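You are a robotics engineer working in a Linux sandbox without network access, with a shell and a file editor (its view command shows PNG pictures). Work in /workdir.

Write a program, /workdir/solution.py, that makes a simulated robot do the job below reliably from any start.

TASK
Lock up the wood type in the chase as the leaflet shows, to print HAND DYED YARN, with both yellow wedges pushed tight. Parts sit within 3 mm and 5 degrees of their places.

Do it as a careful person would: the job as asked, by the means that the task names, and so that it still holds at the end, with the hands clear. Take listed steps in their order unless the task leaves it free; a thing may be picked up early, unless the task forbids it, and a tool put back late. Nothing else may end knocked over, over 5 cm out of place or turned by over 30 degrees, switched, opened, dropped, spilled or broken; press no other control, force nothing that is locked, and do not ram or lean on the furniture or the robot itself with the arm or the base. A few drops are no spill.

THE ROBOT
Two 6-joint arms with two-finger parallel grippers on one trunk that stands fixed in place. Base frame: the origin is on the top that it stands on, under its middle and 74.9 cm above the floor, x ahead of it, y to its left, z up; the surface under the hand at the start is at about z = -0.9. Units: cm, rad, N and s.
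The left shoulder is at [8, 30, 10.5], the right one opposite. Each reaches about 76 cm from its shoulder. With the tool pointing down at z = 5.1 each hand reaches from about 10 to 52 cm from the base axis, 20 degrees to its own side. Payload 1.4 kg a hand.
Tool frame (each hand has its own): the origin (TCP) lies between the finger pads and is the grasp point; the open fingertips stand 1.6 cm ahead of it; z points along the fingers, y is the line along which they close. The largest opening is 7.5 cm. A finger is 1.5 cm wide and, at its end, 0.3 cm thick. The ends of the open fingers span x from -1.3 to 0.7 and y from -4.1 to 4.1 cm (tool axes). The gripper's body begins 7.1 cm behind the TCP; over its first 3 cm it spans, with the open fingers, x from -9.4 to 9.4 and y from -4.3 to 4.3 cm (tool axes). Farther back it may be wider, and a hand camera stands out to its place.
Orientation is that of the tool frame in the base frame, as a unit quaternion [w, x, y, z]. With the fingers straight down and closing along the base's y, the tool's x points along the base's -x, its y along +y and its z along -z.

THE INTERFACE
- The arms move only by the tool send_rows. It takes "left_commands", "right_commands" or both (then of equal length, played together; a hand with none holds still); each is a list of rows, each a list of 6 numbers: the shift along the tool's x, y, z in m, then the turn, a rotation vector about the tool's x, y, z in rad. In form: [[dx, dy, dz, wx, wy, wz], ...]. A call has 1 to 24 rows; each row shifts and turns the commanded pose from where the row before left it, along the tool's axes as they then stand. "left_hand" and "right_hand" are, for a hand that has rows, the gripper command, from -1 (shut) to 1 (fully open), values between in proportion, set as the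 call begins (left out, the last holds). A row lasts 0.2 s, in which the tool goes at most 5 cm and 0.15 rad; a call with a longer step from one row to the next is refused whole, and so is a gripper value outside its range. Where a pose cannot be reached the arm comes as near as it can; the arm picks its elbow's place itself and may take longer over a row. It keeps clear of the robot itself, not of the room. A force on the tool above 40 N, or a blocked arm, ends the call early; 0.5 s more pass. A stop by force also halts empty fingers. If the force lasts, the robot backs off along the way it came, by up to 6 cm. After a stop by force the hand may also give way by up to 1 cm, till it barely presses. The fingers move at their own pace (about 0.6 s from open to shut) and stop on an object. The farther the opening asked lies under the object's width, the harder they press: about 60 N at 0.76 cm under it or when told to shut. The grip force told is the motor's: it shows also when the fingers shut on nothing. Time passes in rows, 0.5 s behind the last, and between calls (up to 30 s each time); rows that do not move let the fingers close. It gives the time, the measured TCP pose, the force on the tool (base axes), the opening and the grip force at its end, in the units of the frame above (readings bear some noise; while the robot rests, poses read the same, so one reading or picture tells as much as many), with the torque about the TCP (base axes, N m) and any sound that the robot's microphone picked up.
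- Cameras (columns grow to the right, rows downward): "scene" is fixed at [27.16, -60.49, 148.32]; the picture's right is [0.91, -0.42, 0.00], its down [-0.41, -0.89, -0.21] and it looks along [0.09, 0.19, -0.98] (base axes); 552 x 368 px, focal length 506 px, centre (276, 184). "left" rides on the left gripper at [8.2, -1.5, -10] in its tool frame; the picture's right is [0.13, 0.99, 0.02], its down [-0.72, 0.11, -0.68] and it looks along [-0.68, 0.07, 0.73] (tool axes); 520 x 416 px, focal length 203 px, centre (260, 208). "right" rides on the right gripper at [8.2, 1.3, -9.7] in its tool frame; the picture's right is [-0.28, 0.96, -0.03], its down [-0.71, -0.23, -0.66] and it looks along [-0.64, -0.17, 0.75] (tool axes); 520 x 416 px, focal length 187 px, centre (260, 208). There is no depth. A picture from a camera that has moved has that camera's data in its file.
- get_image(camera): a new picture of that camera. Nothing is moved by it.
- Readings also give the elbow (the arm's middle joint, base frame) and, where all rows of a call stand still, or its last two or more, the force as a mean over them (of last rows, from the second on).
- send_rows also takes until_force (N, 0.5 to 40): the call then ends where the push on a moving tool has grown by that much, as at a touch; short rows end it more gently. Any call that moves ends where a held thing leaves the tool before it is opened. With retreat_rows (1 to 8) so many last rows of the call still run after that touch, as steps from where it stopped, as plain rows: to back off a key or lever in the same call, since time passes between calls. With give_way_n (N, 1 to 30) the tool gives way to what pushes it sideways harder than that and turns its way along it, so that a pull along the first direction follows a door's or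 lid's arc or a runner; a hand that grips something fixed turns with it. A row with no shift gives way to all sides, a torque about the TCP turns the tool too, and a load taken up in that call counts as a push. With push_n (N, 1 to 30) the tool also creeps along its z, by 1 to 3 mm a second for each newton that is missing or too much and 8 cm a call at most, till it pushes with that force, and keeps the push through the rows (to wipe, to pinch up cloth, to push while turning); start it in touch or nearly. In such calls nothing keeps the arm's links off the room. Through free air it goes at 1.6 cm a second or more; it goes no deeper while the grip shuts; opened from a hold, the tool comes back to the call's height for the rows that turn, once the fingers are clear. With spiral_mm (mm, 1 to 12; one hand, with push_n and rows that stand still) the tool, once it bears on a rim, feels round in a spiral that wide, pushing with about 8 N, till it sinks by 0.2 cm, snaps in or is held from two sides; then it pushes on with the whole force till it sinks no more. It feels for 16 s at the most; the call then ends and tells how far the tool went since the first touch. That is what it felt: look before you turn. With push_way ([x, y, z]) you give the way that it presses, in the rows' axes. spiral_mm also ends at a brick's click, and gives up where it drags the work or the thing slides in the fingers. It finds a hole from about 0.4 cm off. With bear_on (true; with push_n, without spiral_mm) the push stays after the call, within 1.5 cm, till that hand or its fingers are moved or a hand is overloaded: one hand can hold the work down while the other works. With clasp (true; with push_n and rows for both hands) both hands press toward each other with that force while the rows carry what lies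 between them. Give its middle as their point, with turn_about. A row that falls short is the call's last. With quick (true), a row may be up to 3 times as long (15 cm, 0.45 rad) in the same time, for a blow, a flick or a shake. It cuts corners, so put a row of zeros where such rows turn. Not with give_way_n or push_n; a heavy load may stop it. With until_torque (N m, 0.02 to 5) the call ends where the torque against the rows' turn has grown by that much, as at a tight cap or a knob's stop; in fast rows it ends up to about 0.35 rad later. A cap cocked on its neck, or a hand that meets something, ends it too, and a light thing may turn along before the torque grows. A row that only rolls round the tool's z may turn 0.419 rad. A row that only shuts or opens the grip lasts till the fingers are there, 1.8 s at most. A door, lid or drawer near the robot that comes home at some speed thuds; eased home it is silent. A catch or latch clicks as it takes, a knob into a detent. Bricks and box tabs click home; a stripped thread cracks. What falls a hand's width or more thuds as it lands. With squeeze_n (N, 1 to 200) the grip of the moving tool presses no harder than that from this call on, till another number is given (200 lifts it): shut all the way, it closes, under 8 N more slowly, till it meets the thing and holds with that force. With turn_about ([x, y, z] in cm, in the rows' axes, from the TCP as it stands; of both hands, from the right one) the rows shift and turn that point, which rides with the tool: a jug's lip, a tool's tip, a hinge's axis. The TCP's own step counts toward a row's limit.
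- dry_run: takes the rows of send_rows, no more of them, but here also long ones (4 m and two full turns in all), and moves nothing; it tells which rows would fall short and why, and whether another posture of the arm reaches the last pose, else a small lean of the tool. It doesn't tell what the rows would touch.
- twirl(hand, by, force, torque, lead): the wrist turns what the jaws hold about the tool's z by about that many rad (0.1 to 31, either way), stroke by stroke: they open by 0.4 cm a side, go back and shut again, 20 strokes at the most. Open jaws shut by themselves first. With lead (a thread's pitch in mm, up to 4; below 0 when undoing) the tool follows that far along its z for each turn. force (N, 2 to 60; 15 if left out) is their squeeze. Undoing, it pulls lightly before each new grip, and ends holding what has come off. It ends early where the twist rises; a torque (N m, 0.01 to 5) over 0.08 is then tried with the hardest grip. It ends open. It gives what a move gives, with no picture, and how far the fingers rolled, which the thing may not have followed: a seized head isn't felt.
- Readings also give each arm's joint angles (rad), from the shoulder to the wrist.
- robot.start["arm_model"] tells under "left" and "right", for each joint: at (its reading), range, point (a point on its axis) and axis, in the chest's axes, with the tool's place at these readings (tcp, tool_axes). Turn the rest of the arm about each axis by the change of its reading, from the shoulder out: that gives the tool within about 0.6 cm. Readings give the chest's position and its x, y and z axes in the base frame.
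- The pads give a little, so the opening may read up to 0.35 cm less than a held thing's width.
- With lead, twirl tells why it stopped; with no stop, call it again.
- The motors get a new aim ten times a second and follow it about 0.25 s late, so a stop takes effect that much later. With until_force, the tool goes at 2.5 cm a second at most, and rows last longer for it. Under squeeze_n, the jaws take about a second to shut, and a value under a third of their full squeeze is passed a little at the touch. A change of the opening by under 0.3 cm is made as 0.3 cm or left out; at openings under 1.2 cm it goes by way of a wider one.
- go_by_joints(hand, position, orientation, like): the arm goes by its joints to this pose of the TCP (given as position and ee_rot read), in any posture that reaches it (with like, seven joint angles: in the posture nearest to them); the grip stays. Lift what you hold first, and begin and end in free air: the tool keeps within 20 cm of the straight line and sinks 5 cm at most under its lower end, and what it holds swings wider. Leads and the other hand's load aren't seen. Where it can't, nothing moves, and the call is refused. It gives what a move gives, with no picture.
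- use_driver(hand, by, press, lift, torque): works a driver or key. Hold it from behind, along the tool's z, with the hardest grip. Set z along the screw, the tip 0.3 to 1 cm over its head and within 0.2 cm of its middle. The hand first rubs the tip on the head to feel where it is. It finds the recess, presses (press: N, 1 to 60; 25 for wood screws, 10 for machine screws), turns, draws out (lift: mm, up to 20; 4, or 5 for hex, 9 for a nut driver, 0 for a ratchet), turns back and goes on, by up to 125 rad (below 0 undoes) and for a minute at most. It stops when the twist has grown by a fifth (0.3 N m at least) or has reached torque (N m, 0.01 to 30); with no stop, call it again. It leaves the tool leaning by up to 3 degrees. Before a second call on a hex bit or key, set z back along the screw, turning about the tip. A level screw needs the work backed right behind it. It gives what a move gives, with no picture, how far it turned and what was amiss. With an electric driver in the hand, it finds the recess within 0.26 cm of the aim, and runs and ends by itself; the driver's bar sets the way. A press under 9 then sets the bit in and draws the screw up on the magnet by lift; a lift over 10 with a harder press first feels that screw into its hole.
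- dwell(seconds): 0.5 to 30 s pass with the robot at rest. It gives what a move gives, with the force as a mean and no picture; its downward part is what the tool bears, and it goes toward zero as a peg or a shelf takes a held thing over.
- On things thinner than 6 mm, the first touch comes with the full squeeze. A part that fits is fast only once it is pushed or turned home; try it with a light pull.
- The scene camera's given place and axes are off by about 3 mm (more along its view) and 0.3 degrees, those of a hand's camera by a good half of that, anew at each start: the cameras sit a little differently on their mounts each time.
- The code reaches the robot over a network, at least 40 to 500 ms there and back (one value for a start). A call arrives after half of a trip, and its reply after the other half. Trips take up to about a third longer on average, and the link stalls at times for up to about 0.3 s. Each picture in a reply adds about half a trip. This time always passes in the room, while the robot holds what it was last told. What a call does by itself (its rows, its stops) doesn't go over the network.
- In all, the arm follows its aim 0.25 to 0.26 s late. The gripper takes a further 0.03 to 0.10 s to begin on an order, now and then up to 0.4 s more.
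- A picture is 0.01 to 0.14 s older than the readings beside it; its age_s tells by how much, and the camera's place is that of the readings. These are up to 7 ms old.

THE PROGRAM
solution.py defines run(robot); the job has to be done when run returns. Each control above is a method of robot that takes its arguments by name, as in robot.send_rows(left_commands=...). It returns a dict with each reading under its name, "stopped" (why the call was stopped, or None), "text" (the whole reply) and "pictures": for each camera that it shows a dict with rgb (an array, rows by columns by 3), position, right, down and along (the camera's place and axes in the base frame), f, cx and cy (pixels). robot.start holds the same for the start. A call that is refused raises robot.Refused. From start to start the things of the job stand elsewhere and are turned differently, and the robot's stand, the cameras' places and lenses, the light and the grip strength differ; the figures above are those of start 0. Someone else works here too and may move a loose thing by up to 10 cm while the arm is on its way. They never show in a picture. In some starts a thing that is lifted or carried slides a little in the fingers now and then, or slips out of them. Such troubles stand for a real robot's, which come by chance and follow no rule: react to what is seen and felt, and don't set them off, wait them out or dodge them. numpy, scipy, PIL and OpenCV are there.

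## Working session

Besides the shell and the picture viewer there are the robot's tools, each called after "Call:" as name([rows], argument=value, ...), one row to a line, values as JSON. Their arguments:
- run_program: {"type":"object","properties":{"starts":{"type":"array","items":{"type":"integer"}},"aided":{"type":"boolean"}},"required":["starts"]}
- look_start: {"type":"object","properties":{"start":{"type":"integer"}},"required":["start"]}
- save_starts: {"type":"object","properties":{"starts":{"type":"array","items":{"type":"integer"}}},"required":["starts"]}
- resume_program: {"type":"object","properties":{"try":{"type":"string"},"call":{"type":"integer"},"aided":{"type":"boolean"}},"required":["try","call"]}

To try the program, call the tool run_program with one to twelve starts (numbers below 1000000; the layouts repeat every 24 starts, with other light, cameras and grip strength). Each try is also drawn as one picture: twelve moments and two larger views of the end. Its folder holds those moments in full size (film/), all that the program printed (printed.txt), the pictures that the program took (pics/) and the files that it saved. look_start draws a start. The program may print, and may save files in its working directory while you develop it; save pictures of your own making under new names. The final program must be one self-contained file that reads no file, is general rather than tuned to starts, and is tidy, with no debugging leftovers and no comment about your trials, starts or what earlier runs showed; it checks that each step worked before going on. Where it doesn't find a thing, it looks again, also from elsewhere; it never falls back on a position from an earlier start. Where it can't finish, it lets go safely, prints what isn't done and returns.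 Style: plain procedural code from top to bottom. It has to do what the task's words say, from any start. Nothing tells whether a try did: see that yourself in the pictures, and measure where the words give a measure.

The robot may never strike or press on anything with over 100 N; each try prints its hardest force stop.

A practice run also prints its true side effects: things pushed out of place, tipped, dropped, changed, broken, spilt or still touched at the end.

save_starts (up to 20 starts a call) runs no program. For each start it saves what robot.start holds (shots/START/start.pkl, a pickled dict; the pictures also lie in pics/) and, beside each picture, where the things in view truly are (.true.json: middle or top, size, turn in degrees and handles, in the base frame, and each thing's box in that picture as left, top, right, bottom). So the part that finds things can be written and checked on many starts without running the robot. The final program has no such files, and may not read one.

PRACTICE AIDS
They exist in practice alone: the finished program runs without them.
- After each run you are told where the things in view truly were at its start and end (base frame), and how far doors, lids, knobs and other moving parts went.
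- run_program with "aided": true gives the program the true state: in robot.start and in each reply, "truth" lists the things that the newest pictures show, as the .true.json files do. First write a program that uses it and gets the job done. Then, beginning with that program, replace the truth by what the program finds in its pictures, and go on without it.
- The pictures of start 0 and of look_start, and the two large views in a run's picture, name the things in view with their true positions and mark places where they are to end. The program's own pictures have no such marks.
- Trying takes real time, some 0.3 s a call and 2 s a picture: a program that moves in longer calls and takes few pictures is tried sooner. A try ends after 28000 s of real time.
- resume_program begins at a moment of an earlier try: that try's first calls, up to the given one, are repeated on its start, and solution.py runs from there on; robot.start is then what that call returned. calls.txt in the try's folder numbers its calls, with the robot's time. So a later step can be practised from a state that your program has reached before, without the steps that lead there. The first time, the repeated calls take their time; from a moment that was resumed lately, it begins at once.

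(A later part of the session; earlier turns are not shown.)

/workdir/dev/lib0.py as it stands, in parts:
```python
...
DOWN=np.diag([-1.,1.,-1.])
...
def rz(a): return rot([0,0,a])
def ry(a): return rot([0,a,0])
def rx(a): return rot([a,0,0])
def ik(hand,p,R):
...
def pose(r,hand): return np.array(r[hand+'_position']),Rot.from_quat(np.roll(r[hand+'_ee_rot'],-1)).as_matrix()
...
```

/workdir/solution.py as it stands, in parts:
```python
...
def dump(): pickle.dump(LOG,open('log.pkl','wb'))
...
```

```bash
cd /workdir && cat dev/leaf.py dev/fit0.py dev/u.py
```

```text
import sys,time; sys.path.insert(0,'/workdir/dev')
from u import *
def make_view(pic):
    return dict(rgb=pic['rgb'],p=np.array(pic['position'],float),R=np.array([pic['right'],pic['down'],pic['along']],float),f=pic['f'],c=np.array([pic['cx']-.5,pic['cy']-.5]))
def project(view,X):
    d=(X-view['p'])@view['R'].T
    return view['c']+view['f']*d[...,:2]/np.maximum(d[...,2:],1e-3)
def sample(img,uv):
    flat=np.clip(uv.reshape(-1,2),-9,9999).astype(np.float32); n=len(flat)
    flat=np.concatenate([flat,np.zeros((-n%1024,2),np.float32)]).reshape(-1,1024,2)
    out=cv2.remap(img,flat,None,cv2.INTER_LINEAR,borderMode=cv2.BORDER_CONSTANT)
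    return out.reshape((-1,)+img.shape[2:])[:n].reshape(uv.shape[:-1]+img.shape[2:])
def placed(poses,pts):
    c,s=np.cos(poses[...,2:3]),np.sin(poses[...,2:3])
    return np.stack([poses[...,0:1]+c*pts[...,0]-s*pts[...,1],poses[...,1:2]+s*pts[...,0]+c*pts[...,1],0*c+pts[...,2]],-1)
def leaf_pairs(W=42,H=29.7,lean=.5):
    pairs=[]
    for u,v in [(u,v) for u in(.135,.375,.615,.855) for v in(.43,.725)]+[(.255,.16),(.735,.16)]*2:
        pairs+=[((u-.105,v),(u,v)),((u+.105,v),(u,v))]
    for t in np.linspace(.05,.95,10):
        pairs+=[((t,.02),(t,-.03))]
    for t in np.linspace(.05,.95,5):
        pairs+=[((.015,t),(-.02,t)),((.985,t),(1.02,t)),((.5+t/2,.97),(.5+t/2,1.03))]
    a=np.array(pairs)
    return np.stack([(a[...,0]-.5)*W,a[...,1]*H*np.sin(lean),a[...,1]*H*np.cos(lean)-.5],-1).reshape(-1,3)
def lscore(view,img,poses,pts):
    v=sample(img,project(view,placed(poses,pts))).reshape(len(poses),-1,2,2)
    seen=v[...,1].min(-1)>.99
    return (seen*(np.clip((v[...,0,0]-v[...,1,0])/.25,-1,1)*np.clip(v[...,0,0]/.5,0,1))).mean(1)
def lattice(*axes): return np.stack(np.meshgrid(*axes,indexing='ij'),-1).reshape(-1,len(axes))
def find_leaflet(view):
    w=view['rgb'].min(2).astype(np.float32)/255
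    img=np.dstack([cv2.GaussianBlur(w,(0,0),2),np.ones_like(w)]); pts=leaf_pairs()
    best=[]
    for yaw in np.radians(np.arange(0,360,6)):
        poses=lattice(np.arange(10,90,2.),np.arange(-70,70,2.),[yaw]); s=lscore(view,img,poses,pts); best.append((s.max(),poses[s.argmax()]))
    out=[]
    for s,pose in sorted(best,key=lambda b:-b[0])[:6]:
        for k in (1,.4,.15):
            poses=pose+lattice(*[np.arange(-3,4)]*3)*[.6,.6,.025]*k; s=lscore(view,img,poses,pts); pose=poses[s.argmax()]
        out.append((s.max(),pose))
    return max(out,key=lambda b:b[0]),img
if __name__=='__main__':
    from scipy.optimize import minimize
    ims=[]
    for s in range(60):
        view=make_view(pickle.load(open(f'shots/{s}/start.pkl','rb'))['pictures']['scene'])
        t=time.time(); (sc,pose),img=find_leaflet(view)
        def f(v):
            x=sample(img,project(view,placed(v[None,:3],leaf_pairs(*v[3:])))).reshape(-1,2,2); return -np.mean((x[...,1].min(-1)>.99)*np.tanh((x[:,0,0]-x[:,1,0])/.6))
        r=minimize(f,[*pose,42,29.7,.5],method='Nelder-Mead',options=dict(initial_simplex=np.array([*pose,42,29.7,.5])+np.vstack([np.zeros(6),np.diag([.5,.5,.02,1,1,.05])])))
        print(s,'%.2f'%sc,pose.round(1),r.x[3:],end='\n' if s%2 else ' | ')
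import sys,time; sys.path.insert(0,'/workdir/dev')
from u import *
from lib0 import *
from leaf import make_view,project,sample,placed,lattice
WIDTH=dict(A=3.56,D=3.37,E=2.97,H=3.315,N=3.215,R=2.92,Y=3.77)
def nrm(cs):
    a=np.array(cs[0],float); lo,hi=a.min(0),a.max(0)
    return [(np.array(c,float)-(lo+hi)/2)/((hi-lo)/2)*[1,-1] for c in cs]
G=dict(A=[[(-1,-1),(-.43,-1),(-.35,-.74),(.35,-.74),(.43,-1),(1,-1),(.33,1),(-.33,1)],[(-.18,-.29),(.18,-.29),(0,.38)]],
 N=[[(-1,1),(-.41,1),(-.41,.08),(.42,1),(1,1),(1,-1),(.41,-1),(.41,-.08),(-.42,-1),(-1,-1)]],
 H=[[(-1,1),(-.33,1),(-.33,.27),(.33,.27),(.33,1),(1,1),(1,-1),(.33,-1),(.33,-.25),(-.33,-.25),(-.33,-1),(-1,-1)]],
 D=nrm([[(1478,123),(1478,309),(1400,309),(1370,298),(1348,272),(1337,235),(1337,197),(1348,160),(1370,134),(1400,123)],[(1429,169),(1429,263),(1402,261),(1389,243),(1386,216),(1389,189),(1402,171)]]),
 Y=nrm([[(573,546),(621,546),(650.5,600),(680,546),(728,546),(674,655),(674,731),(627,731),(627,655)]]),
 E=nrm([[(992,492),(1118,492),(1118,680),(992,680),(992,635),(1069,635),(1069,607),(1006,607),(1006,563),(1069,563),(1069,536),(992,536)]]),
 R=nrm([[(1450,532),(1450,704),(1412,704),(1412,645),(1400,645),(1374,704),(1332,704),(1360,633),(1341,612),(1334,585),(1340,557),(1356,539),(1378,532)],[(1377,574),(1410,574),(1410,602),(1377,602)]]))
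GLY={k:[np.array(c,float)*[WIDTH[k]/2-.13,2.0] for c in v] for k,v in G.items()}
try: GLY=pickle.load(open('/workdir/dev/gly.pkl','rb'))
except FileNotFoundError: pass
def area(c): return np.sum(c[:,0]*np.roll(c[:,1],-1)-c[:,1]*np.roll(c[:,0],-1))
def rect(w,h,y=0): return np.array([[-w,-h],[w,-h],[w,h],[-w,h]])/2+[0,y]
def walk(c,step,hole=False,end=.12):
    if (area(c)<0)!=hole: c=c[::-1]
    P=[];N=[]
    for a,b in zip(c,np.roll(c,-1,0)):
        l=np.linalg.norm(b-a); n=max(1,int(round((l-2*end)/step))); t=(b-a)/l
        for u in .5+((np.arange(n)+.5)/n-.5)*max(0,1-2*end/l): P.append(a+(b-a)*u); N.append([t[1],-t[0],0])
    return np.c_[P,np.zeros(len(P))],np.array(N)
def model(kind):
    # points, outward normals, z when facing, z when not facing
    if kind in GLY:
        w=[walk(c,.25,i>0) for i,c in enumerate(GLY[kind])]; P=np.vstack([a[0] for a in w]); N=np.vstack([a[1] for a in w])
        return P,N,np.full(len(P),2.31),np.full(len(P),2.31)
    if kind=='chase':
        P,N=walk(rect(20.4,21.98),.4); P2,N2=walk(rect(6.8,1.26,10.15),.3,True)
        return np.vstack([P,P2]),np.vstack([N,N2]),np.r_[np.zeros(len(P)),np.full(len(P2),1.69)],np.full(len(P)+len(P2),1.68)
def kind_of(t): return t['name'][7].upper() if 'letter' in t['name'] else dict(i='chase',f='strip',d='dark',r='red',w='wedge')[t['name'][0]]
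def grip_mask(view,Rt,pt,gap):
    m=np.ones(view['rgb'].shape[:2],np.uint8); g=gap/2
    parts=[[(x,k*(g+y),z) for x,y,z in[(.5,0,1.7),(-.6,0,1.7),(.5,.3,1.7),(.9,0,-5.6),(.9,2.6,-5.6),(-5,0,-5.6),(-5,2.6,-5.6)]] for k in(1,-1)]
    parts+=[[(x,k*(g+y),z) for x,y,z in[(-2.6,0,-1.6),(-9.6,0,-5.6),(.9,0,-5.6),(.9,2.6,-5.6),(.9,2.6,-7.2),(-9.6,2.6,-7.2)]] for k in(1,-1)]
    parts+=[[(x,y,z) for x in(-9.6,.5) for y in(-6.5,6.5) for z in(-6.3,-9.5)],[(x,y,z) for x in(-1.4,) for y in(-3,3) for z in(-9,-11)]]
    for P in parts:
        cv2.fillConvexPoly(m,cv2.convexHull(project(view,np.array(P)@Rt.T+pt).astype(np.int32)),0)
    return cv2.erode(m,np.ones((9,9)))
def moved(view,d):
    v=dict(view); v['p']=view['p']+d[:3]; v['R']=view['R']@rot(d[3:]).T; return v
def world_pts(view,t,s,pose=None):
    P,N,zf,zb=t['model']; pose=t['pose'] if pose is None else pose
    X=placed(pose,P*s); Nw=N@rz(pose[2]).T
    X[:,2]=t['z']+s*np.where(((view['p']-X)*Nw).sum(1)>0,zf,zb)
    return X,Nw
def hidden(view,X,others,s):
    h=np.zeros(len(X),bool)
    for o in others:
        if o['kind']=='chase': continue
        R=rz(o['pose'][2]); c=np.r_[o['pose'][:2],o['z']+o['size'][2]/2]
        a=(X-c)@R; d=(view['p']-X)@R+1e-9; e=np.array(o['size'])/2+.15
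        t1=(-e-a)/d; t2=(e-a)/d
        h|=np.maximum(np.minimum(t1,t2).max(1),0)<np.maximum(t1,t2).min(1)
    return h
def edges(view,X,Nw,reach,ok):
    uv=project(view,X); tg=project(view,X+np.cross([0,0,1],Nw)*.01)-uv; o=(project(view,X+Nw*.01)-uv)*100
    tg/=np.linalg.norm(tg,axis=1)[:,None]+1e-9; n=tg[:,::-1]*[1,-1]; k=(n*o).sum(1); n*=np.sign(k)[:,None]; k=abs(k)
    r=np.clip(reach*k,1.5,14); u=np.arange(-16,16.1,.5)
    v=sample(view['img'],uv[:,None]+n[:,None]*u[:,None])
    g=(v[:,2:,0]-v[:,:-2,0]); u=u[1:-1]; win=abs(u)<=r[:,None]
    ok=ok&((v[:,1:-1,1]>.99)|~win).all(1)&(k>2.5)
    pk=np.zeros_like(win); pk[:,1:-1]=(g[:,1:-1]>=g[:,2:])&(g[:,1:-1]>g[:,:-2])
    sc=np.where(pk&win,g/(v[:,1:-1,0]+.05)*np.exp(-.5*(u/r[:,None])**2),0); i=np.clip(sc.argmax(1),1,len(u)-2); a=np.arange(len(X))
    ok&=sc[a,i]>.05
    off=u[i]+.25*(g[a,i-1]-g[a,i+1])/np.minimum(g[a,i-1]-2*g[a,i]+g[a,i+1],-1e-9)
    return ok,uv+n*off[:,None],n,k
def prep(l):
    h=l['cam']; view=make_view(l['r']['pictures'][h]); pt,Rt=pose(l['last'],h)
    m=grip_mask(view,Rt,pt,l['last'][h+'_finger_gap']).astype(np.float32)
    view['img']=np.dstack([cv2.GaussianBlur(view['rgb'][...,:2].astype(np.float32)@np.float32([.7,.3])/255,(0,0),.7),m]); return view
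def fit(view,T,s):
    d=np.zeros(6); sig=np.array([1,1,1,.05,.05,.05]); start={}
    for j,t in enumerate(T):
        if t['model'] is None: continue
        X,Nw=world_pts(view,t,s); vis=(sample(view['img'],project(view,X))[:,1]>.99)&~hidden(view,X,[o for o in T if o is not t],s)
        dist=np.linalg.norm(X.mean(0)-view['p'])
        if vis.mean()<(.2 if j==0 else .6) or (j and view['f']*(view['p'][2]-2)/dist**2<2.5): continue
        X,Nw=X[vis][::2],Nw[vis][::2]; c=np.r_[t['pose'][:2],0]; e=.5 if j==0 else .22
        pts=np.stack([X+Nw*e-c,X-Nw*e-c],1).reshape(-1,3)
        poses=lattice(np.arange(-3,3.1,.2),np.arange(-3,3.1,.2),[-.05,0,.05])+c
        v=sample(view['img'],project(view,placed(poses,pts))).reshape(len(poses),-1,2,2)
        sc=((v[...,1].min(-1)>.99)*np.clip((v[...,0,0]-v[...,1,0])/(v[...,0,0]+v[...,1,0]+.05)/.25,-1,1)).mean(1)
        if sc.max()>.55: start[j]=poses[sc.argmax()]+[0,0,t['pose'][2]]
    if not start: return None
    for it,reach in enumerate((.5,.4,.25,.15,.1)):
        v=moved(view,d); M=[]
        for j in start:
            t=T[j]; X,Nw=world_pts(v,t,s)
            ok,uv,n,k=edges(v,*(world_pts(v,t,s,start[j]) if it==0 else (X,Nw)),reach*(2 if j==0 else 1),~hidden(v,X,[o for o in T if o is not t],s))
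            M.append((X[ok],uv[ok],n[ok],np.full(ok.sum(),j),np.where(ok)[0],k[ok]))
        X,uv,n,J,I,K=[np.concatenate(a) for a in zip(*M)]
        if len(X)<30: return None
        f=lambda d:((project(moved(view,d),X)-uv)*n).sum(1)
        for k in range(6):
            r=f(d); A=np.stack([(f(d+e*1e-5)-r)/1e-5 for e in np.eye(6)],1)
            w=1/(1+(r/max(.7,1.5*np.median(abs(r))))**2)
            H=A.T@(A*w[:,None])+np.diag(sig**-2); d=d-np.linalg.solve(H,A.T@(w*r)+d/sig**2)
    return dict(d=d,H=H,r=f(d),X=X,uv=uv,J=J,I=I,K=K,n=n,view=moved(view,d))
def things(layout,L=()):
    T={(t['name'],tuple(t['centre'])):t for t in truth(layout)}
    for l in L:
        for t in l['r'].get('truth',[]): T.setdefault((t['name'],tuple(t['centre'])),t)
    T=list(T.values()); s=sum(T[0]['size'][:2])/42.38
    z=np.mean([T[0]['foot_top_z'][0],T[0]['foot_top_z'][1]-1.735*s,T[0]['centre'][2]-.867*s,T[1]['foot_top_z'][1]-2.31*s,T[1]['centre'][2]-1.155*s])
    return [dict(kind=kind_of(t),pose=np.r_[t['centre'][:2],np.radians(t['yaw'])],z=z,size=t['size'],model=model(kind_of(t))) for t in T],s
RUNS=[('008_start24',0),('008_start5',5),('008_start17',17),('005_start13',13),('004_start3',3)]
if __name__=='__main__':
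  out={};ims=[]
  for run,lay in RUNS:
    L=[l for l in pickle.load(open(f'runs/{run}/log.pkl','rb')) if l.get('cam') in SIDE]; T,s=things(lay,L); out[run]=[]
    for i,l in enumerate(L):
        view=prep(l); F=fit(view,T,s)
        if F is None: continue
        F.update(i=i,q=np.array(l['last'][l['cam']+'_joint angles']),qc=ik(l['cam'],*l['cmd'][l['cam']]),tool=pose(l['last'],l['cam']),nom=(view['p'],view['R']),T=T,s=s,qp=np.array(L[max(i-1,0)]['last'][l['cam']+'_joint angles'])); out[run].append(F)
        if run=='008_start17' and i<14: print(i,F['d'][:3],np.degrees(F['d'][3:]),'n',len(F['r']),'res %.2f'%np.median(abs(F['r'])),np.sqrt(np.diag(np.linalg.inv(F['H'])))*[1,1,1,57,57,57])
        if i in(3,11) and len(ims)<4:
            im=cv2.resize((view['rgb']*(.5+.5*view['img'][...,1:])).astype(np.uint8),None,fx=1.6,fy=1.6)
            for u in project(F['view'],F['X']): cv2.circle(im,tuple(((u+.5)*1.6).astype(int)),1,(0,255,0),-1)
            ims.append(im[::-1,::-1])
        del F['view']['img']
  pickle.dump(out,open('dev/fits.pkl','wb')); grid(ims,2,'v/a.png')
import pickle,cv2,numpy as np,json
np.set_printoptions(precision=2,suppress=True,linewidth=160)
def ortho(p,c,yaw,w,h,res,z,img=None):
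    a=np.array([np.cos(yaw),np.sin(yaw),0]); b=np.array([np.sin(yaw),-np.cos(yaw),0])
    W,H=int(w*res),int(h*res)
    o=np.array([c[0],c[1],z])-a*(W-1)/2/res-b*(H-1)/2/res
    K=np.array([[p['f'],0,p['cx']-.5],[0,p['f'],p['cy']-.5],[0,0,1]])@np.array([p['right'],p['down'],p['along']])
    Hm=K@np.column_stack([a/res,b/res,o-p['position']])
    return cv2.warpPerspective(p['rgb'] if img is None else img,Hm,(W,H),flags=cv2.INTER_CUBIC|cv2.WARP_INVERSE_MAP)
def grid(ims,n,out,rgb=True):
    ims=list(ims)
    h=max(i.shape[0] for i in ims); w=max(i.shape[1] for i in ims)
    ims=[np.pad(i if i.ndim==3 else np.dstack([i]*3),((0,h-i.shape[0]),(0,w-i.shape[1]),(0,0))) for i in ims]
    while len(ims)%n: ims.append(ims[0]*0)
    g=np.vstack([np.hstack(ims[i:i+n]) for i in range(0,len(ims),n)])
    cv2.imwrite(out,g[...,::-1] if rgb else g)
def truth(s):
    th={}
    for c in ['scene','left','right']:
        for t in json.load(open(f'/workdir/shots/{s%24}/pics/000_{c}.true.json'))['things']:
            th[(t['name'],tuple(t['centre']))]=t
    return list(th.values())
```

View /workdir/start0/pics/000_scene.png

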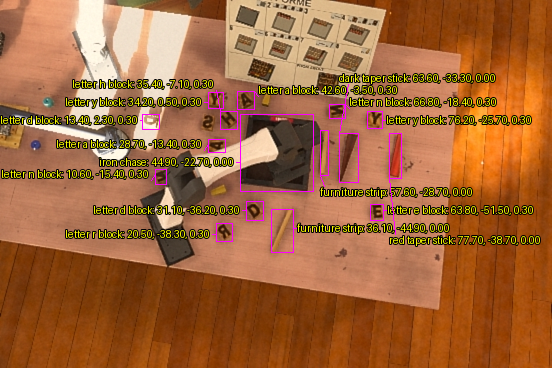

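```bash
cd /workdir && cat dev/ba.py && OMP_NUM_THREADS=1 python dev/ba.py 2>&1 | tail -40; ls v | head -60
```

```text
import sys; sys.path.insert(0,'/workdir/dev')
from fit0 import *
exec(open('dev/err.py').read().split('def blocks')[0].split("F=pickle")[1].split('\n',1)[1])
F=pickle.load(open('dev/fits.pkl','rb'))
J6=[0,1,3,4,5,6]
def solve(run,use,noise):
    fs=[f for f in F[run] if np.median(abs(f['r']))<.5 and len(f['r'])>100]; T=fs[0]['T']
    sg=dict(off=[.5,.5,.5,2,2,2],sag=[1]*4,back=[.2]*6,gs=[.3]*4,mp=[.3]*3,mr=[.3]*3,bp=[.5]*3,br=[.4]*2,f=[2],k1=[3],pp=[3,3],s=[.3],z=[.03],dil=[.1]*4,px=[.5],top=[.2]*3,th=[.03,.03,.3]*len(T))
    ix={};n=0
    for k,v in sg.items(): ix[k]=np.arange(n,n+len(v)); n+=len(v)
    sig=np.concatenate([np.array(v)*(1 if k in use else 1e-4) for k,v in sg.items()]+[noise]*len(fs)); x=np.zeros(len(sig))
    def res(f,x,e):
        g=lambda k:x[ix[k]]
        q=f['q'].copy(); tau=f.setdefault('tau',None)
        if tau is None: tau=f['tau']=chain(q)[2]
        dq=g('off')+e+g('back')*np.sign(f['q']-f['qp'])[J6]; dq[1:5]+=g('sag')*tau[1:5]/[6,4,1,1]+g('gs')*np.tanh(tau[1:5]/.1)
        q0=ik('right',*f['tool']); q=q0.copy(); q[J6]+=np.radians(dq); p,R=fk('right',q); p0,R0=f['tool']
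        Rb=rot(np.radians([*g('br'),0])); p=Rb@(p-[6,-30,0])+[6,-30,0]+g('bp'); R=Rb@R
        cp=p+R@(R0.T@(f['nom'][0]-p0)+g('mp')); cR=(R@rot(np.radians(g('mr')))@R0.T@f['nom'][1].T).T
        c=np.array([[*t['pose'][:2],t['z']] for t in T])[f['J']]; th=g('th').reshape(-1,3)[f['J']]
        L=(f['X']-c)*(1+g('s')/100); X=c+L+np.c_[th[:,:2],np.full(len(c),g('z'))]+np.cross([0,0,1],L)*np.radians(th[:,2:])
        cls=np.where(f['J']>0,0,np.where(f['I']>=208,3,np.where(L[:,2]>1,1,2)))
        X[:,2]+=np.r_[0,g('top')][cls]
        d=(X-cp)@cR.T; u=d[:,:2]/d[:,2:]; u=u*(1+g('f')/100+g('k1')/100*(u**2).sum(1)[:,None])
        return ((f['view']['c']+g('pp')+f['view']['f']*u-f['uv'])*f['n']).sum(1)+g('dil')[cls]*f['K']+g('px')
    for it in range(9):
        H=np.diag(sig**-2.); b=x/sig**2; R=[]
        for i,f in enumerate(fs):
            ii=np.r_[[k for k in range(n) if sig[k]>1e-3 and (k<ix['th'][0] or (k-ix['th'][0])//3 in f['J'])],n+6*i+np.arange(6)].astype(int); fun=lambda x:res(f,x,x[ii[-6:]])
            r=fun(x); R.append(r)
            if it<2: f['A']=np.stack([(fun(x+1e-3*(np.arange(len(x))==k))-r)/1e-3 for k in ii],1)
            A=f['A']; w=1/(1+(r/(.7 if it>2 else (100,5,2)[it]))**2)*4
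            H[np.ix_(ii,ii)]+=A.T@(A*w[:,None]); b[ii]+=A.T@(w*r)
        x-=np.linalg.solve(H,b)
    R=np.concatenate(R); print(run,'med %.3f'%np.median(abs(R)),'noise',x[n:].reshape(-1,6).std(0),*[f'{k}{x[ix[k]]}' for k in sg if k in use and k!='th'])
if __name__=='__main__':
  for run in list(F)[:4]:
    base='off sag back gs mp mr s z dil px top th bp br'.split()
    solve(run,base+['f','k1','pp'],[.1]*6)
    solve(run,base,[.1]*6)
008_start24 med 0.217 noise [0.1  0.06 0.21 0.23 0.09 0.06] off[-0.07  0.42  0.16 -3.1  -0.65 -0.38] sag[ 0.17 -0.04  0.73 -0.12] back[-0.13  0.03  0.1  -0.13 -0.08 -0.03] gs[0.15 0.06 0.11 0.07] mp[ 0.12 -0.17 -0.35] mr[ 0.23 -0.28  0.03] bp[-1.02 -0.11  0.03] br[-0.19 -0.97] f[0.] k1[-0.04] pp[-0.12  0.22] s[-0.56] z[-0.] dil[ 0.01  0.02 -0.01  0.02] px[0.2] top[0.09 0.31 0.22]
008_start24 med 0.219 noise [0.1  0.06 0.2  0.23 0.09 0.06] off[-0.07  0.45  0.18 -3.19 -0.64 -0.39] sag[ 0.16 -0.01  0.77 -0.1 ] back[-0.13  0.03  0.09 -0.13 -0.08 -0.03] gs[0.16 0.06 0.12 0.08] mp[ 0.12 -0.16 -0.32] mr[ 0.21 -0.23  0.02] bp[-1.02 -0.1   0.09] br[-0.18 -0.99] s[-0.57] z[-0.] dil[ 0.01  0.02 -0.01  0.02] px[0.19] top[0.1  0.32 0.22]
008_start5 med 0.284 noise [0.07 0.26 0.14 0.3  0.21 0.23] off[-0.38  0.38 -0.94 -1.83 -1.91 -0.89] sag[-0.13  1.01 -0.69  0.3 ] back[-0.11 -0.   -0.1  -0.41 -0.06  0.09] gs[ 0.14 -0.34  1.09  0.2 ] mp[0.19 0.2  0.21] mr[ 0.64 -0.15 -0.05] bp[-0.4  -0.27  0.25] br[-0.45 -0.54] f[-0.48] k1[-0.25] pp[ 0.18 -0.2 ] s[-1.93] z[-0.] dil[ 0.06  0.22  0.11 -0.08] px[-0.26] top[-0.1   0.06  0.04]
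008_start5 med 0.284 noise [0.09 0.26 0.14 0.3  0.2  0.23] off[-0.44  0.49 -1.04 -1.88 -1.94 -0.94] sag[-0.1   1.09 -0.62  0.43] back[-0.13 -0.01 -0.09 -0.39 -0.06  0.08] gs[ 0.18 -0.37  1.11  0.23] mp[0.24 0.21 0.2 ] mr[ 0.66 -0.18 -0.05] bp[-0.43 -0.26  0.33] br[-0.41 -0.75] s[-1.86] z[-0.] dil[ 0.06  0.22  0.11 -0.07] px[-0.27] top[-0.1   0.1   0.04]
008_start17 med 0.237 noise [0.07 0.2  0.07 0.19 0.12 0.08] off[ 0.33  0.05  0.36 -1.31  1.73 -2.14] sag[ 0.15 -0.02  0.47 -0.34] back[-0.1  -0.09 -0.04  0.08 -0.05 -0.04] gs[ 0.02  0.13  0.34 -0.04] mp[ 0.3  -0.05 -0.47] mr[ 0.23 -0.33 -0.03] bp[-0.1   0.45  0.07] br[ 0.35 -0.44] f[0.19] k1[-0.01] pp[0.04 0.67] s[-0.98] z[-0.] dil[ 0.    0.04 -0.01  0.  ] px[0.38] top[0.03 0.29 0.21]
008_start17 med 0.238 noise [0.07 0.2  0.07 0.19 0.12 0.08] off[ 0.33  0.05  0.38 -1.42  1.72 -2.15] sag[ 0.13  0.03  0.51 -0.3 ] back[-0.1  -0.09 -0.05  0.07 -0.05 -0.04] gs[ 0.02  0.14  0.36 -0.03] mp[ 0.27 -0.05 -0.4 ] mr[ 0.22 -0.17 -0.04] bp[-0.1   0.46  0.15] br[ 0.35 -0.42] s[-0.97] z[-0.] dil[ 0.    0.05 -0.01  0.  ] px[0.38] top[0.03 0.3  0.21]
005_start13 med 0.280 noise [0.15 0.15 0.07 0.12 0.11 0.19] off[ 0.17  0.2  -0.13 -3.64  0.34 -1.27] sag[ 0.03  0.81 -0.99  0.02] back[-0.12 -0.03 -0.04  0.1   0.05 -0.05] gs[ 0.07 -0.05 -0.11  0.02] mp[-0.07  0.13 -0.16] mr[-0.04  0.66 -0.04] bp[-1.23  0.03  0.47] br[ 0.44 -0.36] f[-1.06] k1[0.07] pp[ 0.41 -2.24] s[-0.45] z[-0.] dil[-0.01  0.01 -0.07 -0.02] px[0.4] top[0.09 0.29 0.18]
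005_start13 med 0.277 noise [0.15 0.15 0.07 0.12 0.12 0.18] off[ 0.19  0.04 -0.17 -3.56  0.35 -1.23] sag[ 0.12  0.77 -0.87  0.02] back[-0.11 -0.05 -0.02  0.08  0.03 -0.06] gs[ 0.02 -0.06 -0.12  0.02] mp[ 0.06  0.1  -0.46] mr[ 0.04 -0.02 -0.03] bp[-1.23  0.01  0.29] br[ 0.41 -0.32] s[-0.39] z[-0.] dil[-0.01  0.01 -0.07 -0.01] px[0.38] top[0.07 0.29 0.17]
a.png
b.png
m0.png
m12.png
m18.png
m24.png
m30.png
m6.png
```

```bash
cd /workdir && cat > /tmp/a.py <<'E'
import sys; sys.path.insert(0,'dev')
from lib0 import *
np.set_printoptions(precision=4)
L=pickle.load(open('runs/008_start17/log.pkl','rb'))
l=L[3]
print({k:v for k,v in l['last'].items() if k not in('truth',)})
print({k:v for k,v in l['r']['pictures']['right'].items() if k!='rgb'}, l['r'].keys(), l['r']['text'])
D=[];M=[]
for l in L[1:]:
    if l.get('cam')!='right': continue
    p,R=pose(l['last'],'right'); q=np.array(l['last']['right_joint angles'])
    D.append(np.degrees(ik('right',p,R)-q))
    c=l['r']['pictures']['right']; Rc=np.array([c['right'],c['down'],c['along']]).T
    M.append([*(R.T@(c['position']-p)),*np.degrees(Rot.from_matrix(R.T@Rc).as_rotvec())])
print(np.mean(D,0),np.std(D,0)); print(np.mean(M,0),np.std(M,0))
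print(L[0]['start'].keys())
E
python /tmp/a.py
```

```text
{'stopped': None, 'text': 'clock: 14.4\nleft_position: [39.19, 29.45, 11.64]\nleft_ee_rot: [-0.016, -0.002, 1.0, -0.006]\nleft_wrist_force: [0.3, -0.1, -0.1]\nleft_mean force: [-0.13, -0.15, -0.05]\nleft_wrist_torque: [0.0, 0.0, 0.02]\nleft_finger_gap: 7.49\nleft_gripper_force: 0.0\nleft_joint angles: [0.009, 0.435, 0.0, 1.333, 1.405, 1.557, 0.012]\nleft_elbow: [19.09, 29.9, 34.41]\nright_position: [53.42, -23.59, 9.35]\nright_ee_rot: [-0.004, 0.509, 0.856, 0.092]\nright_wrist_force: [-2.8, 0.2, -0.8]\nright_mean force: [-1.95, 0.24, -0.24]\nright_wrist_torque: [-0.03, 0.03, -0.02]\nright_finger_gap: 7.49\nright_gripper_force: 0.0\nright_joint angles: [-0.002, 0.915, 0.0, 0.656, 1.482, 1.408, 1.079]\nright_elbow: [28.89, -30.0, 26.61]\nchest position: [-0.0, 0.0, 10.48]\nchest axes: [[1.0, 0.0, 0.0], [0.0, 1.0, 0.0], [0.0, 0.0, 1.0]]', 'clock': 14.4, 'left_position': [39.19, 29.45, 11.64], 'left_ee_rot': [-0.016, -0.002, 1.0, -0.006], 'left_wrist_force': [0.3, -0.1, -0.1], 'left_mean force': [-0.13, -0.15, -0.05], 'left_wrist_torque': [0.0, 0.0, 0.02], 'left_finger_gap': 7.49, 'left_gripper_force': 0.0, 'left_joint angles': [0.009, 0.435, 0.0, 1.333, 1.405, 1.557, 0.012], 'left_elbow': [19.09, 29.9, 34.41], 'right_position': [53.42, -23.59, 9.35], 'right_ee_rot': [-0.004, 0.509, 0.856, 0.092], 'right_wrist_force': [-2.8, 0.2, -0.8], 'right_mean force': [-1.95, 0.24, -0.24], 'right_wrist_torque': [-0.03, 0.03, -0.02], 'right_finger_gap': 7.49, 'right_gripper_force': 0.0, 'right_joint angles': [-0.002, 0.915, 0.0, 0.656, 1.482, 1.408, 1.079], 'right_elbow': [28.89, -30.0, 26.61], 'chest position': [-0.0, 0.0, 10.48], 'chest axes': [[1.0, 0.0, 0.0], [0.0, 1.0, 0.0], [0.0, 0.0, 1.0]]}
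{'position': array([ 50.84, -17.9 ,  19.79]), 'right': array([0.9363, 0.292 , 0.1951]), 'down': array([ 0.1353, -0.8128,  0.5666]), 'along': array([ 0.3239, -0.5042, -0.8006]), 'f': 199.5, 'cx': 260.0, 'cy': 208.0, 'age_s': 0.044} dict_keys(['stopped', 'text', 'taken', 'truth', 'pictures']) taken
[ 0.0098  0.0031  0.     -0.0766  0.0723  0.0057  0.0041] [0.0429 0.0768 0.     0.1319 0.1007 0.065  0.0535]
[  7.2525   2.0115  -9.5449 -34.1682 -34.755   96.332 ] [0.0161 0.0205 0.016  0.0647 0.0657 0.0483]
dict_keys(['stopped', 'text', 'clock', 'left_position', 'left_ee_rot', 'left_wrist_force', 'left_wrist_torque', 'left_finger_gap', 'left_gripper_force', 'left_joint angles', 'left_elbow', 'right_position', 'right_ee_rot', 'right_wrist_force', 'right_wrist_torque', 'right_finger_gap', 'right_gripper_force', 'right_joint angles', 'right_elbow', 'chest position', 'chest axes', 'truth', 'pictures', 'arm_model'])
```

```bash
cd /workdir && cat > /tmp/a.py <<'E'
import sys; sys.path.insert(0,'dev')
from lib0 import *
from scipy.optimize import least_squares
np.set_printoptions(precision=4)
def fk2(q,g):
    s=-1
    B=rz(-s*q[0]); A1=B@ry(q[1]); A2=A1@ry(q[3]-np.pi/2); A3=A2@ry(q[4]-np.pi/2)
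    W=g[:3]+B@[g[3],g[10],0]+A1@[0,0,g[4]]+A2@[g[5],0,g[6]]+A3@[g[11],0,-g[7]]
    R=A3@rx(s*(q[5]-np.pi/2))@rz(s*q[6])@DOWN
    return W+g[8]*R[:,0]+g[9]*R[:,2]+g[12]*R[:,1],R
g0=np.array([6,-30,10.48,2,26.4,24.5,6,7.4,4.4,16.63,0,0,0])
for r in (17,5,24):
    L=[l for l in pickle.load(open(f'runs/008_start{r}/log.pkl','rb'))[1:] if l.get('cam')=='right']
    f=lambda g:np.concatenate([fk2(l['last']['right_joint angles'],g)[0]-l['last']['right_position'] for l in L])
    s=least_squares(lambda g:np.r_[f(g),(g-g0)*.1],g0)
    print(f(g0).reshape(-1,3).mean(0),f(g0).reshape(-1,3).std(0),f(s.x).reshape(-1,3).std(0),s.x-g0)
    print(np.std([np.degrees(Rot.from_matrix(fk2(l['last']['right_joint angles'],g0)[1].T@pose(l['last'],'right')[1]).as_rotvec()) for l in L],0))
    M=[]
    for l in L:
        p,R=fk2(l['last']['right_joint angles'],g0)
        c=l['r']['pictures']['right']; Rc=np.array([c['right'],c['down'],c['along']]).T
        M.append([*(R.T@(c['position']-p)),*np.degrees(Rot.from_matrix(R.T@Rc).as_rotvec()),*(Rc.T@(c['position']-np.array(l['last']['right_position'])))])
    print(np.std(M,0))
E
python /tmp/a.py
```

```text
[-0.0022 -0.009  -0.031 ] [0.0218 0.0212 0.0274] [0.0184 0.0201 0.0264] [ 0.0111  0.0173  0.0435  0.0329 -0.0173 -0.0556  0.0207 -0.008   0.0016  0.0424 -0.0103  0.0038  0.0038]
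[0.064  0.0661 0.0599]
[0.0247 0.0161 0.024  0.0714 0.0702 0.0516 0.0175 0.0148 0.0146]
[ 0.0026 -0.0056 -0.029 ] [0.0262 0.0235 0.0313] [0.0243 0.0222 0.0306] [-0.0163 -0.0049  0.0525  0.0564 -0.0032 -0.0057 -0.0181 -0.058   0.0039  0.0558  0.0002 -0.0277  0.0095]
[0.0613 0.0644 0.0501]
[0.0244 0.022  0.0234 0.0561 0.0526 0.0504 0.0194 0.0159 0.0188]
[ 0.0019  0.0062 -0.0217] [0.0212 0.0263 0.0335] [0.0196 0.0246 0.032 ] [ 0.0007 -0.0119  0.0042  0.0387 -0.0096 -0.0556  0.0196 -0.0452 -0.0089  0.0549  0.0059  0.0071 -0.0008]
[0.0735 0.0771 0.0496]
[0.0249 0.0221 0.028  0.0712 0.0585 0.0463 0.0157 0.0139 0.0144]
```

```bash
cd /workdir && cat > src/p1_geometry.py <<'E'
"""Locks up wood type in a chase, to print HAND DYED YARN.

The hand cameras find the parts. One Kalman filter keeps the parts' places together with the errors of the
arms, so that every picture also calibrates the arm that took it. Each part is set down a little off its place,
pushed home with the fingertips and checked by sight, in the leaflet's order. Units are cm, rad and N.
"""
from types import SimpleNamespace as Record

import cv2
import numpy as np
from scipy.spatial.transform import Rotation

job = Record()


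# ---------------------------------------------------------------- geometry

def spin(axis, angle):
    """Rotation matrices about x, y or z (axis 0, 1 or 2)."""
    angle = np.asarray(angle, float)
    i, j = (axis + 1) % 3, (axis + 2) % 3
    m = np.zeros(angle.shape + (3, 3))
    m[..., axis, axis] = 1
    m[..., i, i] = m[..., j, j] = np.cos(angle)
    m[..., j, i] = np.sin(angle)
    m[..., i, j] = -m[..., j, i]
    return m


def rotation(vector):
    return Rotation.from_rotvec(vector).as_matrix()


def rotation_vector(matrix):
    return Rotation.from_matrix(matrix).as_rotvec()


def wrap(angle, period=2 * np.pi):
    return (angle + period / 2) % period - period / 2


def length(vectors):
    return np.linalg.norm(vectors, axis=-1)


def lattice(*axes):
    return np.stack(np.meshgrid(*axes, indexing="ij"), -1).reshape(-1, len(axes))


# ---------------------------------------------------------------- the arms' kinematics

DOWN = np.diag([-1.0, 1.0, -1.0])


def links(arm, q):
    """Origins and axes of upper arm, forearm, wrist link, wrist point and tool for joint angles q."""
    column = spin(2, q[..., 0])
    upper = column @ spin(1, q[..., 1])
    fore = column @ spin(1, q[..., 1] + q[..., 2] - np.pi / 2)
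    wrist = column @ spin(1, q[..., 1] + q[..., 2] + q[..., 3] - np.pi)
    tool = wrist @ spin(0, q[..., 4]) @ spin(2, q[..., 5]) @ DOWN
    shoulder = arm.base + 2 * column[..., 0]
    elbow = shoulder + 26.4 * upper[..., 2]
    knuckle = elbow + 24.5 * fore[..., 0] + 6 * fore[..., 2]
    pivot = knuckle - 7.4 * wrist[..., 2]
    tcp = pivot + 4.4 * tool[..., 0] + 16.63 * tool[..., 2]
    return [(shoulder, upper), (elbow, fore), (knuckle, wrist), (pivot, wrist), (tcp, tool)]


def solve_joints(arm, tcp, tool):
    """Joint angles for tool poses; NaN beyond reach."""
    pivot = tcp - 4.4 * tool[..., 0] - 16.63 * tool[..., 2] - arm.base
    yaw = np.arctan2(pivot[..., 1], pivot[..., 0])
    m = spin(2, -yaw) @ tool @ DOWN
    pitch = np.arctan2(m[..., 0, 2], m[..., 2, 2])
    out = np.hypot(pivot[..., 0], pivot[..., 1]) - 2 + 7.4 * np.sin(pitch)
    up = pivot[..., 2] + 7.4 * np.cos(pitch)
    span, a, b = np.hypot(out, up), 26.4, np.hypot(24.5, 6)
    with np.errstate(invalid="ignore"):
        shoulder = np.arctan2(out, up) - np.arccos((a * a + span * span - b * b) / (2 * a * span))
        elbow = np.pi - np.arccos((a * a + b * b - span * span) / (2 * a * b)) + np.arctan2(6, 24.5)
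    return np.stack([yaw, shoulder, elbow, pitch - shoulder - elbow + np.pi, -np.arcsin(np.clip(m[..., 1, 2], -1, 1)),
                     np.arctan2(m[..., 1, 0], m[..., 1, 1])], -1)
E
cat > dev/x1.py <<'E'

import pickle
np.set_printoptions(precision=2,suppress=True,linewidth=160)
LOG=[]
def readq(arm,r):
    q=np.array(r[arm.name+'_joint angles']); s=arm.side
    return np.array([-s*q[0],q[1],q[3],q[4],s*(q[5]-np.pi/2),s*q[6]])
def send(arm,qs,tag='',**kw):
    p0,R0=arm.cmd; rows=[]
    for q in qs:
        p,R=links(arm,q)[-1]; rows.append([float(v) for v in (*(R0.T@(p-p0)/100),*rotation_vector(R0.T@R))]); p0,R0=p,R
    r=job.robot.send_rows(**{arm.name+'_commands':rows},**kw); arm.cmd=(p0,R0); arm.qc=qs[-1]; arm.q=readq(arm,r)
    LOG.append(dict(tag=tag,qs=np.array(qs),q=arm.q,t=r['clock'],F=r[arm.name+'_wrist_force'],stop=r['stopped'])); return r
def run(robot):
    job.robot=robot; r=robot.start
    arm=Record(name='right',side=-1,base=np.array([6,-30,10.48]))
    arm.q=arm.qc=readq(arm,r); arm.cmd=links(arm,arm.q)[-1]
    rng=np.random.default_rng(1); LAG=np.radians([.17,.75,.55,.45,.47,.43]); mid=np.zeros(6)
    for c,yaw in (((36,-33,9),0),((22,-45,9),.8),((30,-68,8),-1.5)):
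        R=spin(2,yaw)@DOWN; c=np.array(c,float)
        g=solve_joints(arm,c,R); send(arm,list(np.linspace(arm.qc,g,22)[1:]),'big')
        for k in range(10):
            p=c+rng.normal(size=3)*rng.choice([.2,1.])
            g=solve_joints(arm,p,spin(2,rng.normal()*.03)@R)
            for it in range(3):
                d=g-arm.q; s=np.sign(d)*(abs(d)>.001)
                send(arm,[arm.q+d*t+mid+LAG*s for t in (.5,1,1,1,1)]+[g+mid],'fine%d'%it); LOG[-1]['g']=g; LOG[-1]['s']=s; LOG[-1]['mid']=mid.copy()
                mid+=.6*(g-arm.q)*abs(s)
            if k%5==0:
                r=robot.dwell(seconds=10); arm.q=readq(arm,r); LOG.append(dict(tag='dwell',q=arm.q,g=g,t=r['clock'],F=r['right_wrist_force']))
    pickle.dump(LOG,open('log.pkl','wb'))
E
cat src/p1_geometry.py dev/x1.py > solution.py
```

```text
(no output)
```

Call:
run_program(starts=[0,24,48], aided=true)

```text
start 0: the program crashed; ended at 170 s after 67 calls; force stops 0; side effects: none; picture: runs/009_start0/film.png
truly, at the start (base frame, cm): iron chase middle [44.9, -22.7, 0.0], turned -31.0 degrees; letter n block middle [66.8, -18.4, 0.3], turned -104.0 degrees; letter a block middle [42.6, -3.5, 0.3], turned 3.0 degrees; letter h block middle [35.4, -7.1, 0.3], turned 16.0 degrees; furniture strip middle [57.6, -28.7, 0.0], turned 60.0 degrees; letter d block middle [31.1, -36.2, 0.3], turned -168.0 degrees; letter e block middle [63.8, -51.5, 0.3], turned 160.0 degrees; letter y block middle [34.2, 0.5, 0.3], turned -32.0 degrees; letter d block middle [13.4, 2.3, 0.3], turned 54.0 degrees; furniture strip middle [36.1, -44.9, 0.0], turned 42.0 degrees; letter n block middle [10.6, -15.4, 0.3], turned 86.0 degrees; letter r block middle [20.5, -38.3, 0.3], turned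 10.0 degrees; letter a block middle [28.7, -13.4, 0.3], turned 54.0 degrees; letter y block middle [76.2, -25.7, 0.3], turned -38.0 degrees; dark taper stick middle [63.6, -33.3, 0.0], turned 54.0 degrees; red taper stick middle [77.7, -38.7, 0.0], turned 51.0 degrees
truly, at the end (base frame, cm): iron chase middle [44.9, -22.7, 0.0], turned -31.0 degrees; letter d block middle [15.0, -24.6, 0.3], turned 140.0 degrees; letter n block middle [66.8, -18.4, 0.3], turned -104.0 degrees; letter a block middle [42.6, -3.5, 0.3], turned 3.0 degrees; letter h block middle [35.4, -7.1, 0.3], turned 16.0 degrees; furniture strip middle [57.6, -28.7, 0.0], turned 60.0 degrees; letter d block middle [31.1, -36.2, 0.3], turned -168.0 degrees; letter e block middle [63.8, -51.5, 0.3], turned 160.0 degrees; letter y block middle [34.2, 0.5, 0.3], turned -32.0 degrees; letter d block middle [13.4, 2.3, 0.3], turned 54.0 degrees; furniture strip middle [36.1, -44.9, 0.0], turned 42.0 degrees; letter n block middle [10.6, -15.4, 0.3], turned 86.0 degrees; letter r block middle [20.5, -38.3, 0.3], turned 10.0 degrees; letter a block middle [28.7, -13.4, 0.3], turned 54.0 degrees; letter y block middle [76.2, -25.7, 0.3], turned -38.0 degrees; dark taper stick middle [63.6, -33.3, 0.0], turned 54.0 degrees
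  r = _umath_linalg.det(a, signature=signature)
Traceback (most recent call last):
  File "solution.py", line 110, in run
    send(arm,[arm.q+d*t+mid+LAG*s for t in (.5,1,1,1,1)]+[g+mid],'fine%d'%it); LOG[-1]['g']=g; LOG[-1]['s']=s; LOG[-1]['mid']=mid.copy()
    ~~~~^^^^^^^^^^^^^^^^^^^^^^^^^^^^^^^^^^^^^^^^^^^^^^^^^^^^^^^^^^^^^^^^^^^^^
  File "solution.py", line 94, in send
    p,R=links(arm,q)[-1]; rows.append([float(v) for v in (*(R0.T@(p-p0)/100),*rotation_vector(R0.T@R))]); p0,R0=p,R
                                                                              ~~~~~~~~~~~~~~~^^^^^^^^
  File "solution.py", line 35, in rotation_vector
    return Rotation.from_matrix(matrix).as_rotvec()
           ~~~~~~~~~~~~~~~~~~~~^^^^^^^^
  File "scipy/spatial/transform/_rotation.pyx", line 1159, in scipy.spatial.transform._rotation.Rotation.from_matrix
numpy.linalg.LinAlgError: SVD did not converge

start 24: the program crashed; ended at 167 s after 67 calls; force stops 0; side effects: none; picture: runs/009_start24/film.png
truly, at the start (base frame, cm): iron chase middle [44.9, -22.7, 0.0], turned -31.0 degrees; letter n block middle [66.8, -18.4, 0.3], turned -104.0 degrees; letter a block middle [42.6, -3.5, 0.3], turned 3.0 degrees; letter h block middle [35.4, -7.1, 0.3], turned 16.0 degrees; furniture strip middle [57.6, -28.7, 0.0], turned 60.0 degrees; letter d block middle [31.1, -36.2, 0.3], turned -168.0 degrees; letter e block middle [63.8, -51.5, 0.3], turned 160.0 degrees; letter y block middle [34.2, 0.5, 0.3], turned -32.0 degrees; letter d block middle [13.4, 2.3, 0.3], turned 54.0 degrees; furniture strip middle [36.1, -44.9, 0.0], turned 42.0 degrees; letter n block middle [10.6, -15.4, 0.3], turned 86.0 degrees; letter r block middle [20.5, -38.3, 0.3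], turned 10.0 degrees; letter y block middle [76.2, -25.7, 0.3], turned -38.0 degrees; dark taper stick middle [63.6, -33.3, 0.0], turned 54.0 degrees; red taper stick middle [77.7, -38.7, 0.0], turned 51.0 degrees; wedge quoin middle [23.8, -26.3, 0.2], turned 176.0 degrees
truly, at the end (base frame, cm): iron chase middle [44.9, -22.7, 0.0], turned -31.0 degrees; letter d block middle [15.0, -24.6, 0.3], turned 140.0 degrees; letter n block middle [66.8, -18.4, 0.3], turned -104.0 degrees; letter a block middle [42.6, -3.5, 0.3], turned 3.0 degrees; letter h block middle [35.4, -7.1, 0.3], turned 16.0 degrees; furniture strip middle [57.6, -28.7, 0.0], turned 60.0 degrees; letter d block middle [31.1, -36.2, 0.3], turned -168.0 degrees; letter e block middle [63.8, -51.5, 0.3], turned 160.0 degrees; letter y block middle [34.2, 0.5, 0.3], turned -32.0 degrees; letter d block middle [13.4, 2.3, 0.3], turned 54.0 degrees; furniture strip middle [36.1, -44.9, 0.0], turned 42.0 degrees; letter n block middle [10.6, -15.4, 0.3], turned 86.0 degrees; letter a block middle [28.7, -13.4, 0.3], turned 54.0 degrees; letter y block middle [76.2, -25.7, 0.3], turned -38.0 degrees; dark taper stick middle [63.6, -33.3, 0.0], turned 54.0 degrees; red taper stick middle [77.7, -38.7, 0.0], turned 51.0 degrees
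  r = _umath_linalg.det(a, signature=signature)
Traceback (most recent call last):
  File "solution.py", line 110, in run
    send(arm,[arm.q+d*t+mid+LAG*s for t in (.5,1,1,1,1)]+[g+mid],'fine%d'%it); LOG[-1]['g']=g; LOG[-1]['s']=s; LOG[-1]['mid']=mid.copy()
    ~~~~^^^^^^^^^^^^^^^^^^^^^^^^^^^^^^^^^^^^^^^^^^^^^^^^^^^^^^^^^^^^^^^^^^^^^
  File "solution.py", line 94, in send
    p,R=links(arm,q)[-1]; rows.append([float(v) for v in (*(R0.T@(p-p0)/100),*rotation_vector(R0.T@R))]); p0,R0=p,R
                                                                              ~~~~~~~~~~~~~~~^^^^^^^^
  File "solution.py", line 35, in rotation_vector
    return Rotation.from_matrix(matrix).as_rotvec()
           ~~~~~~~~~~~~~~~~~~~~^^^^^^^^
  File "scipy/spatial/transform/_rotation.pyx", line 1159, in scipy.spatial.transform._rotation.Rotation.from_matrix
numpy.linalg.LinAlgError: SVD did not converge

start 48: the program crashed; ended at 170 s after 67 calls; force stops 0; side effects: none; picture: runs/009_start48/film.png
truly, at the start (base frame, cm): iron chase middle [44.9, -22.7, 0.0], turned -31.0 degrees; letter d block middle [15.0, -24.6, 0.3], turned 140.0 degrees; letter n block middle [66.8, -18.4, 0.3], turned -104.0 degrees; letter a block middle [42.6, -3.5, 0.3], turned 3.0 degrees; letter h block middle [35.4, -7.1, 0.3], turned 16.0 degrees; furniture strip middle [57.6, -28.7, 0.0], turned 60.0 degrees; letter d block middle [31.1, -36.2, 0.3], turned -168.0 degrees; letter e block middle [63.8, -51.5, 0.3], turned 160.0 degrees; letter y block middle [34.2, 0.5, 0.3], turned -32.0 degrees; letter d block middle [13.4, 2.3, 0.3], turned 54.0 degrees; furniture strip middle [36.1, -44.9, 0.0], turned 42.0 degrees; letter r block middle [20.5, -38.3, 0.3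], turned 10.0 degrees; letter y block middle [76.2, -25.7, 0.3], turned -38.0 degrees; dark taper stick middle [63.6, -33.3, 0.0], turned 54.0 degrees; red taper stick middle [77.7, -38.7, 0.0], turned 51.0 degrees; wedge quoin middle [23.8, -26.3, 0.2], turned 176.0 degrees
truly, at the end (base frame, cm): iron chase middle [44.9, -22.7, 0.0], turned -31.0 degrees; letter d block middle [15.0, -24.6, 0.3], turned 140.0 degrees; letter n block middle [66.8, -18.4, 0.3], turned -104.0 degrees; letter a block middle [42.6, -3.5, 0.3], turned 3.0 degrees; letter h block middle [35.4, -7.1, 0.3], turned 16.0 degrees; furniture strip middle [57.6, -28.7, 0.0], turned 60.0 degrees; letter d block middle [31.1, -36.2, 0.3], turned -168.0 degrees; letter e block middle [63.8, -51.5, 0.3], turned 160.0 degrees; letter y block middle [34.2, 0.5, 0.3], turned -32.0 degrees; letter d block middle [13.4, 2.3, 0.3], turned 54.0 degrees; furniture strip middle [36.1, -44.9, 0.0], turned 42.0 degrees; letter n block middle [10.6, -15.4, 0.3], turned 86.0 degrees; letter r block middle [20.5, -38.3, 0.3], turned 10.0 degrees; letter a block middle [28.7, -13.4, 0.3], turned 54.0 degrees; letter y block middle [76.2, -25.7, 0.3], turned -38.0 degrees; dark taper stick middle [63.6, -33.3, 0.0], turned 54.0 degrees
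  r = _umath_linalg.det(a, signature=signature)
Traceback (most recent call last):
  File "solution.py", line 110, in run
    send(arm,[arm.q+d*t+mid+LAG*s for t in (.5,1,1,1,1)]+[g+mid],'fine%d'%it); LOG[-1]['g']=g; LOG[-1]['s']=s; LOG[-1]['mid']=mid.copy()
    ~~~~^^^^^^^^^^^^^^^^^^^^^^^^^^^^^^^^^^^^^^^^^^^^^^^^^^^^^^^^^^^^^^^^^^^^^
  File "solution.py", line 94, in send
    p,R=links(arm,q)[-1]; rows.append([float(v) for v in (*(R0.T@(p-p0)/100),*rotation_vector(R0.T@R))]); p0,R0=p,R
                                                                              ~~~~~~~~~~~~~~~^^^^^^^^
  File "solution.py", line 35, in rotation_vector
    return Rotation.from_matrix(matrix).as_rotvec()
           ~~~~~~~~~~~~~~~~~~~~^^^^^^^^
  File "scipy/spatial/transform/_rotation.pyx", line 1159, in scipy.spatial.transform._rotation.Rotation.from_matrix
numpy.linalg.LinAlgError: SVD did not converge
```

```bash
cd /workdir && sed -i 's/((30,-68,8),-1.5)/((28,-64,8),-1.9)/; s/^def run(robot):/def run(robot):\n    try: main(robot)\n    finally: pickle.dump(LOG,open("log.pkl","wb"))\ndef main(robot):/' dev/x1.py && cat src/p1_geometry.py dev/x1.py > solution.py
```

```text
(no output)
```

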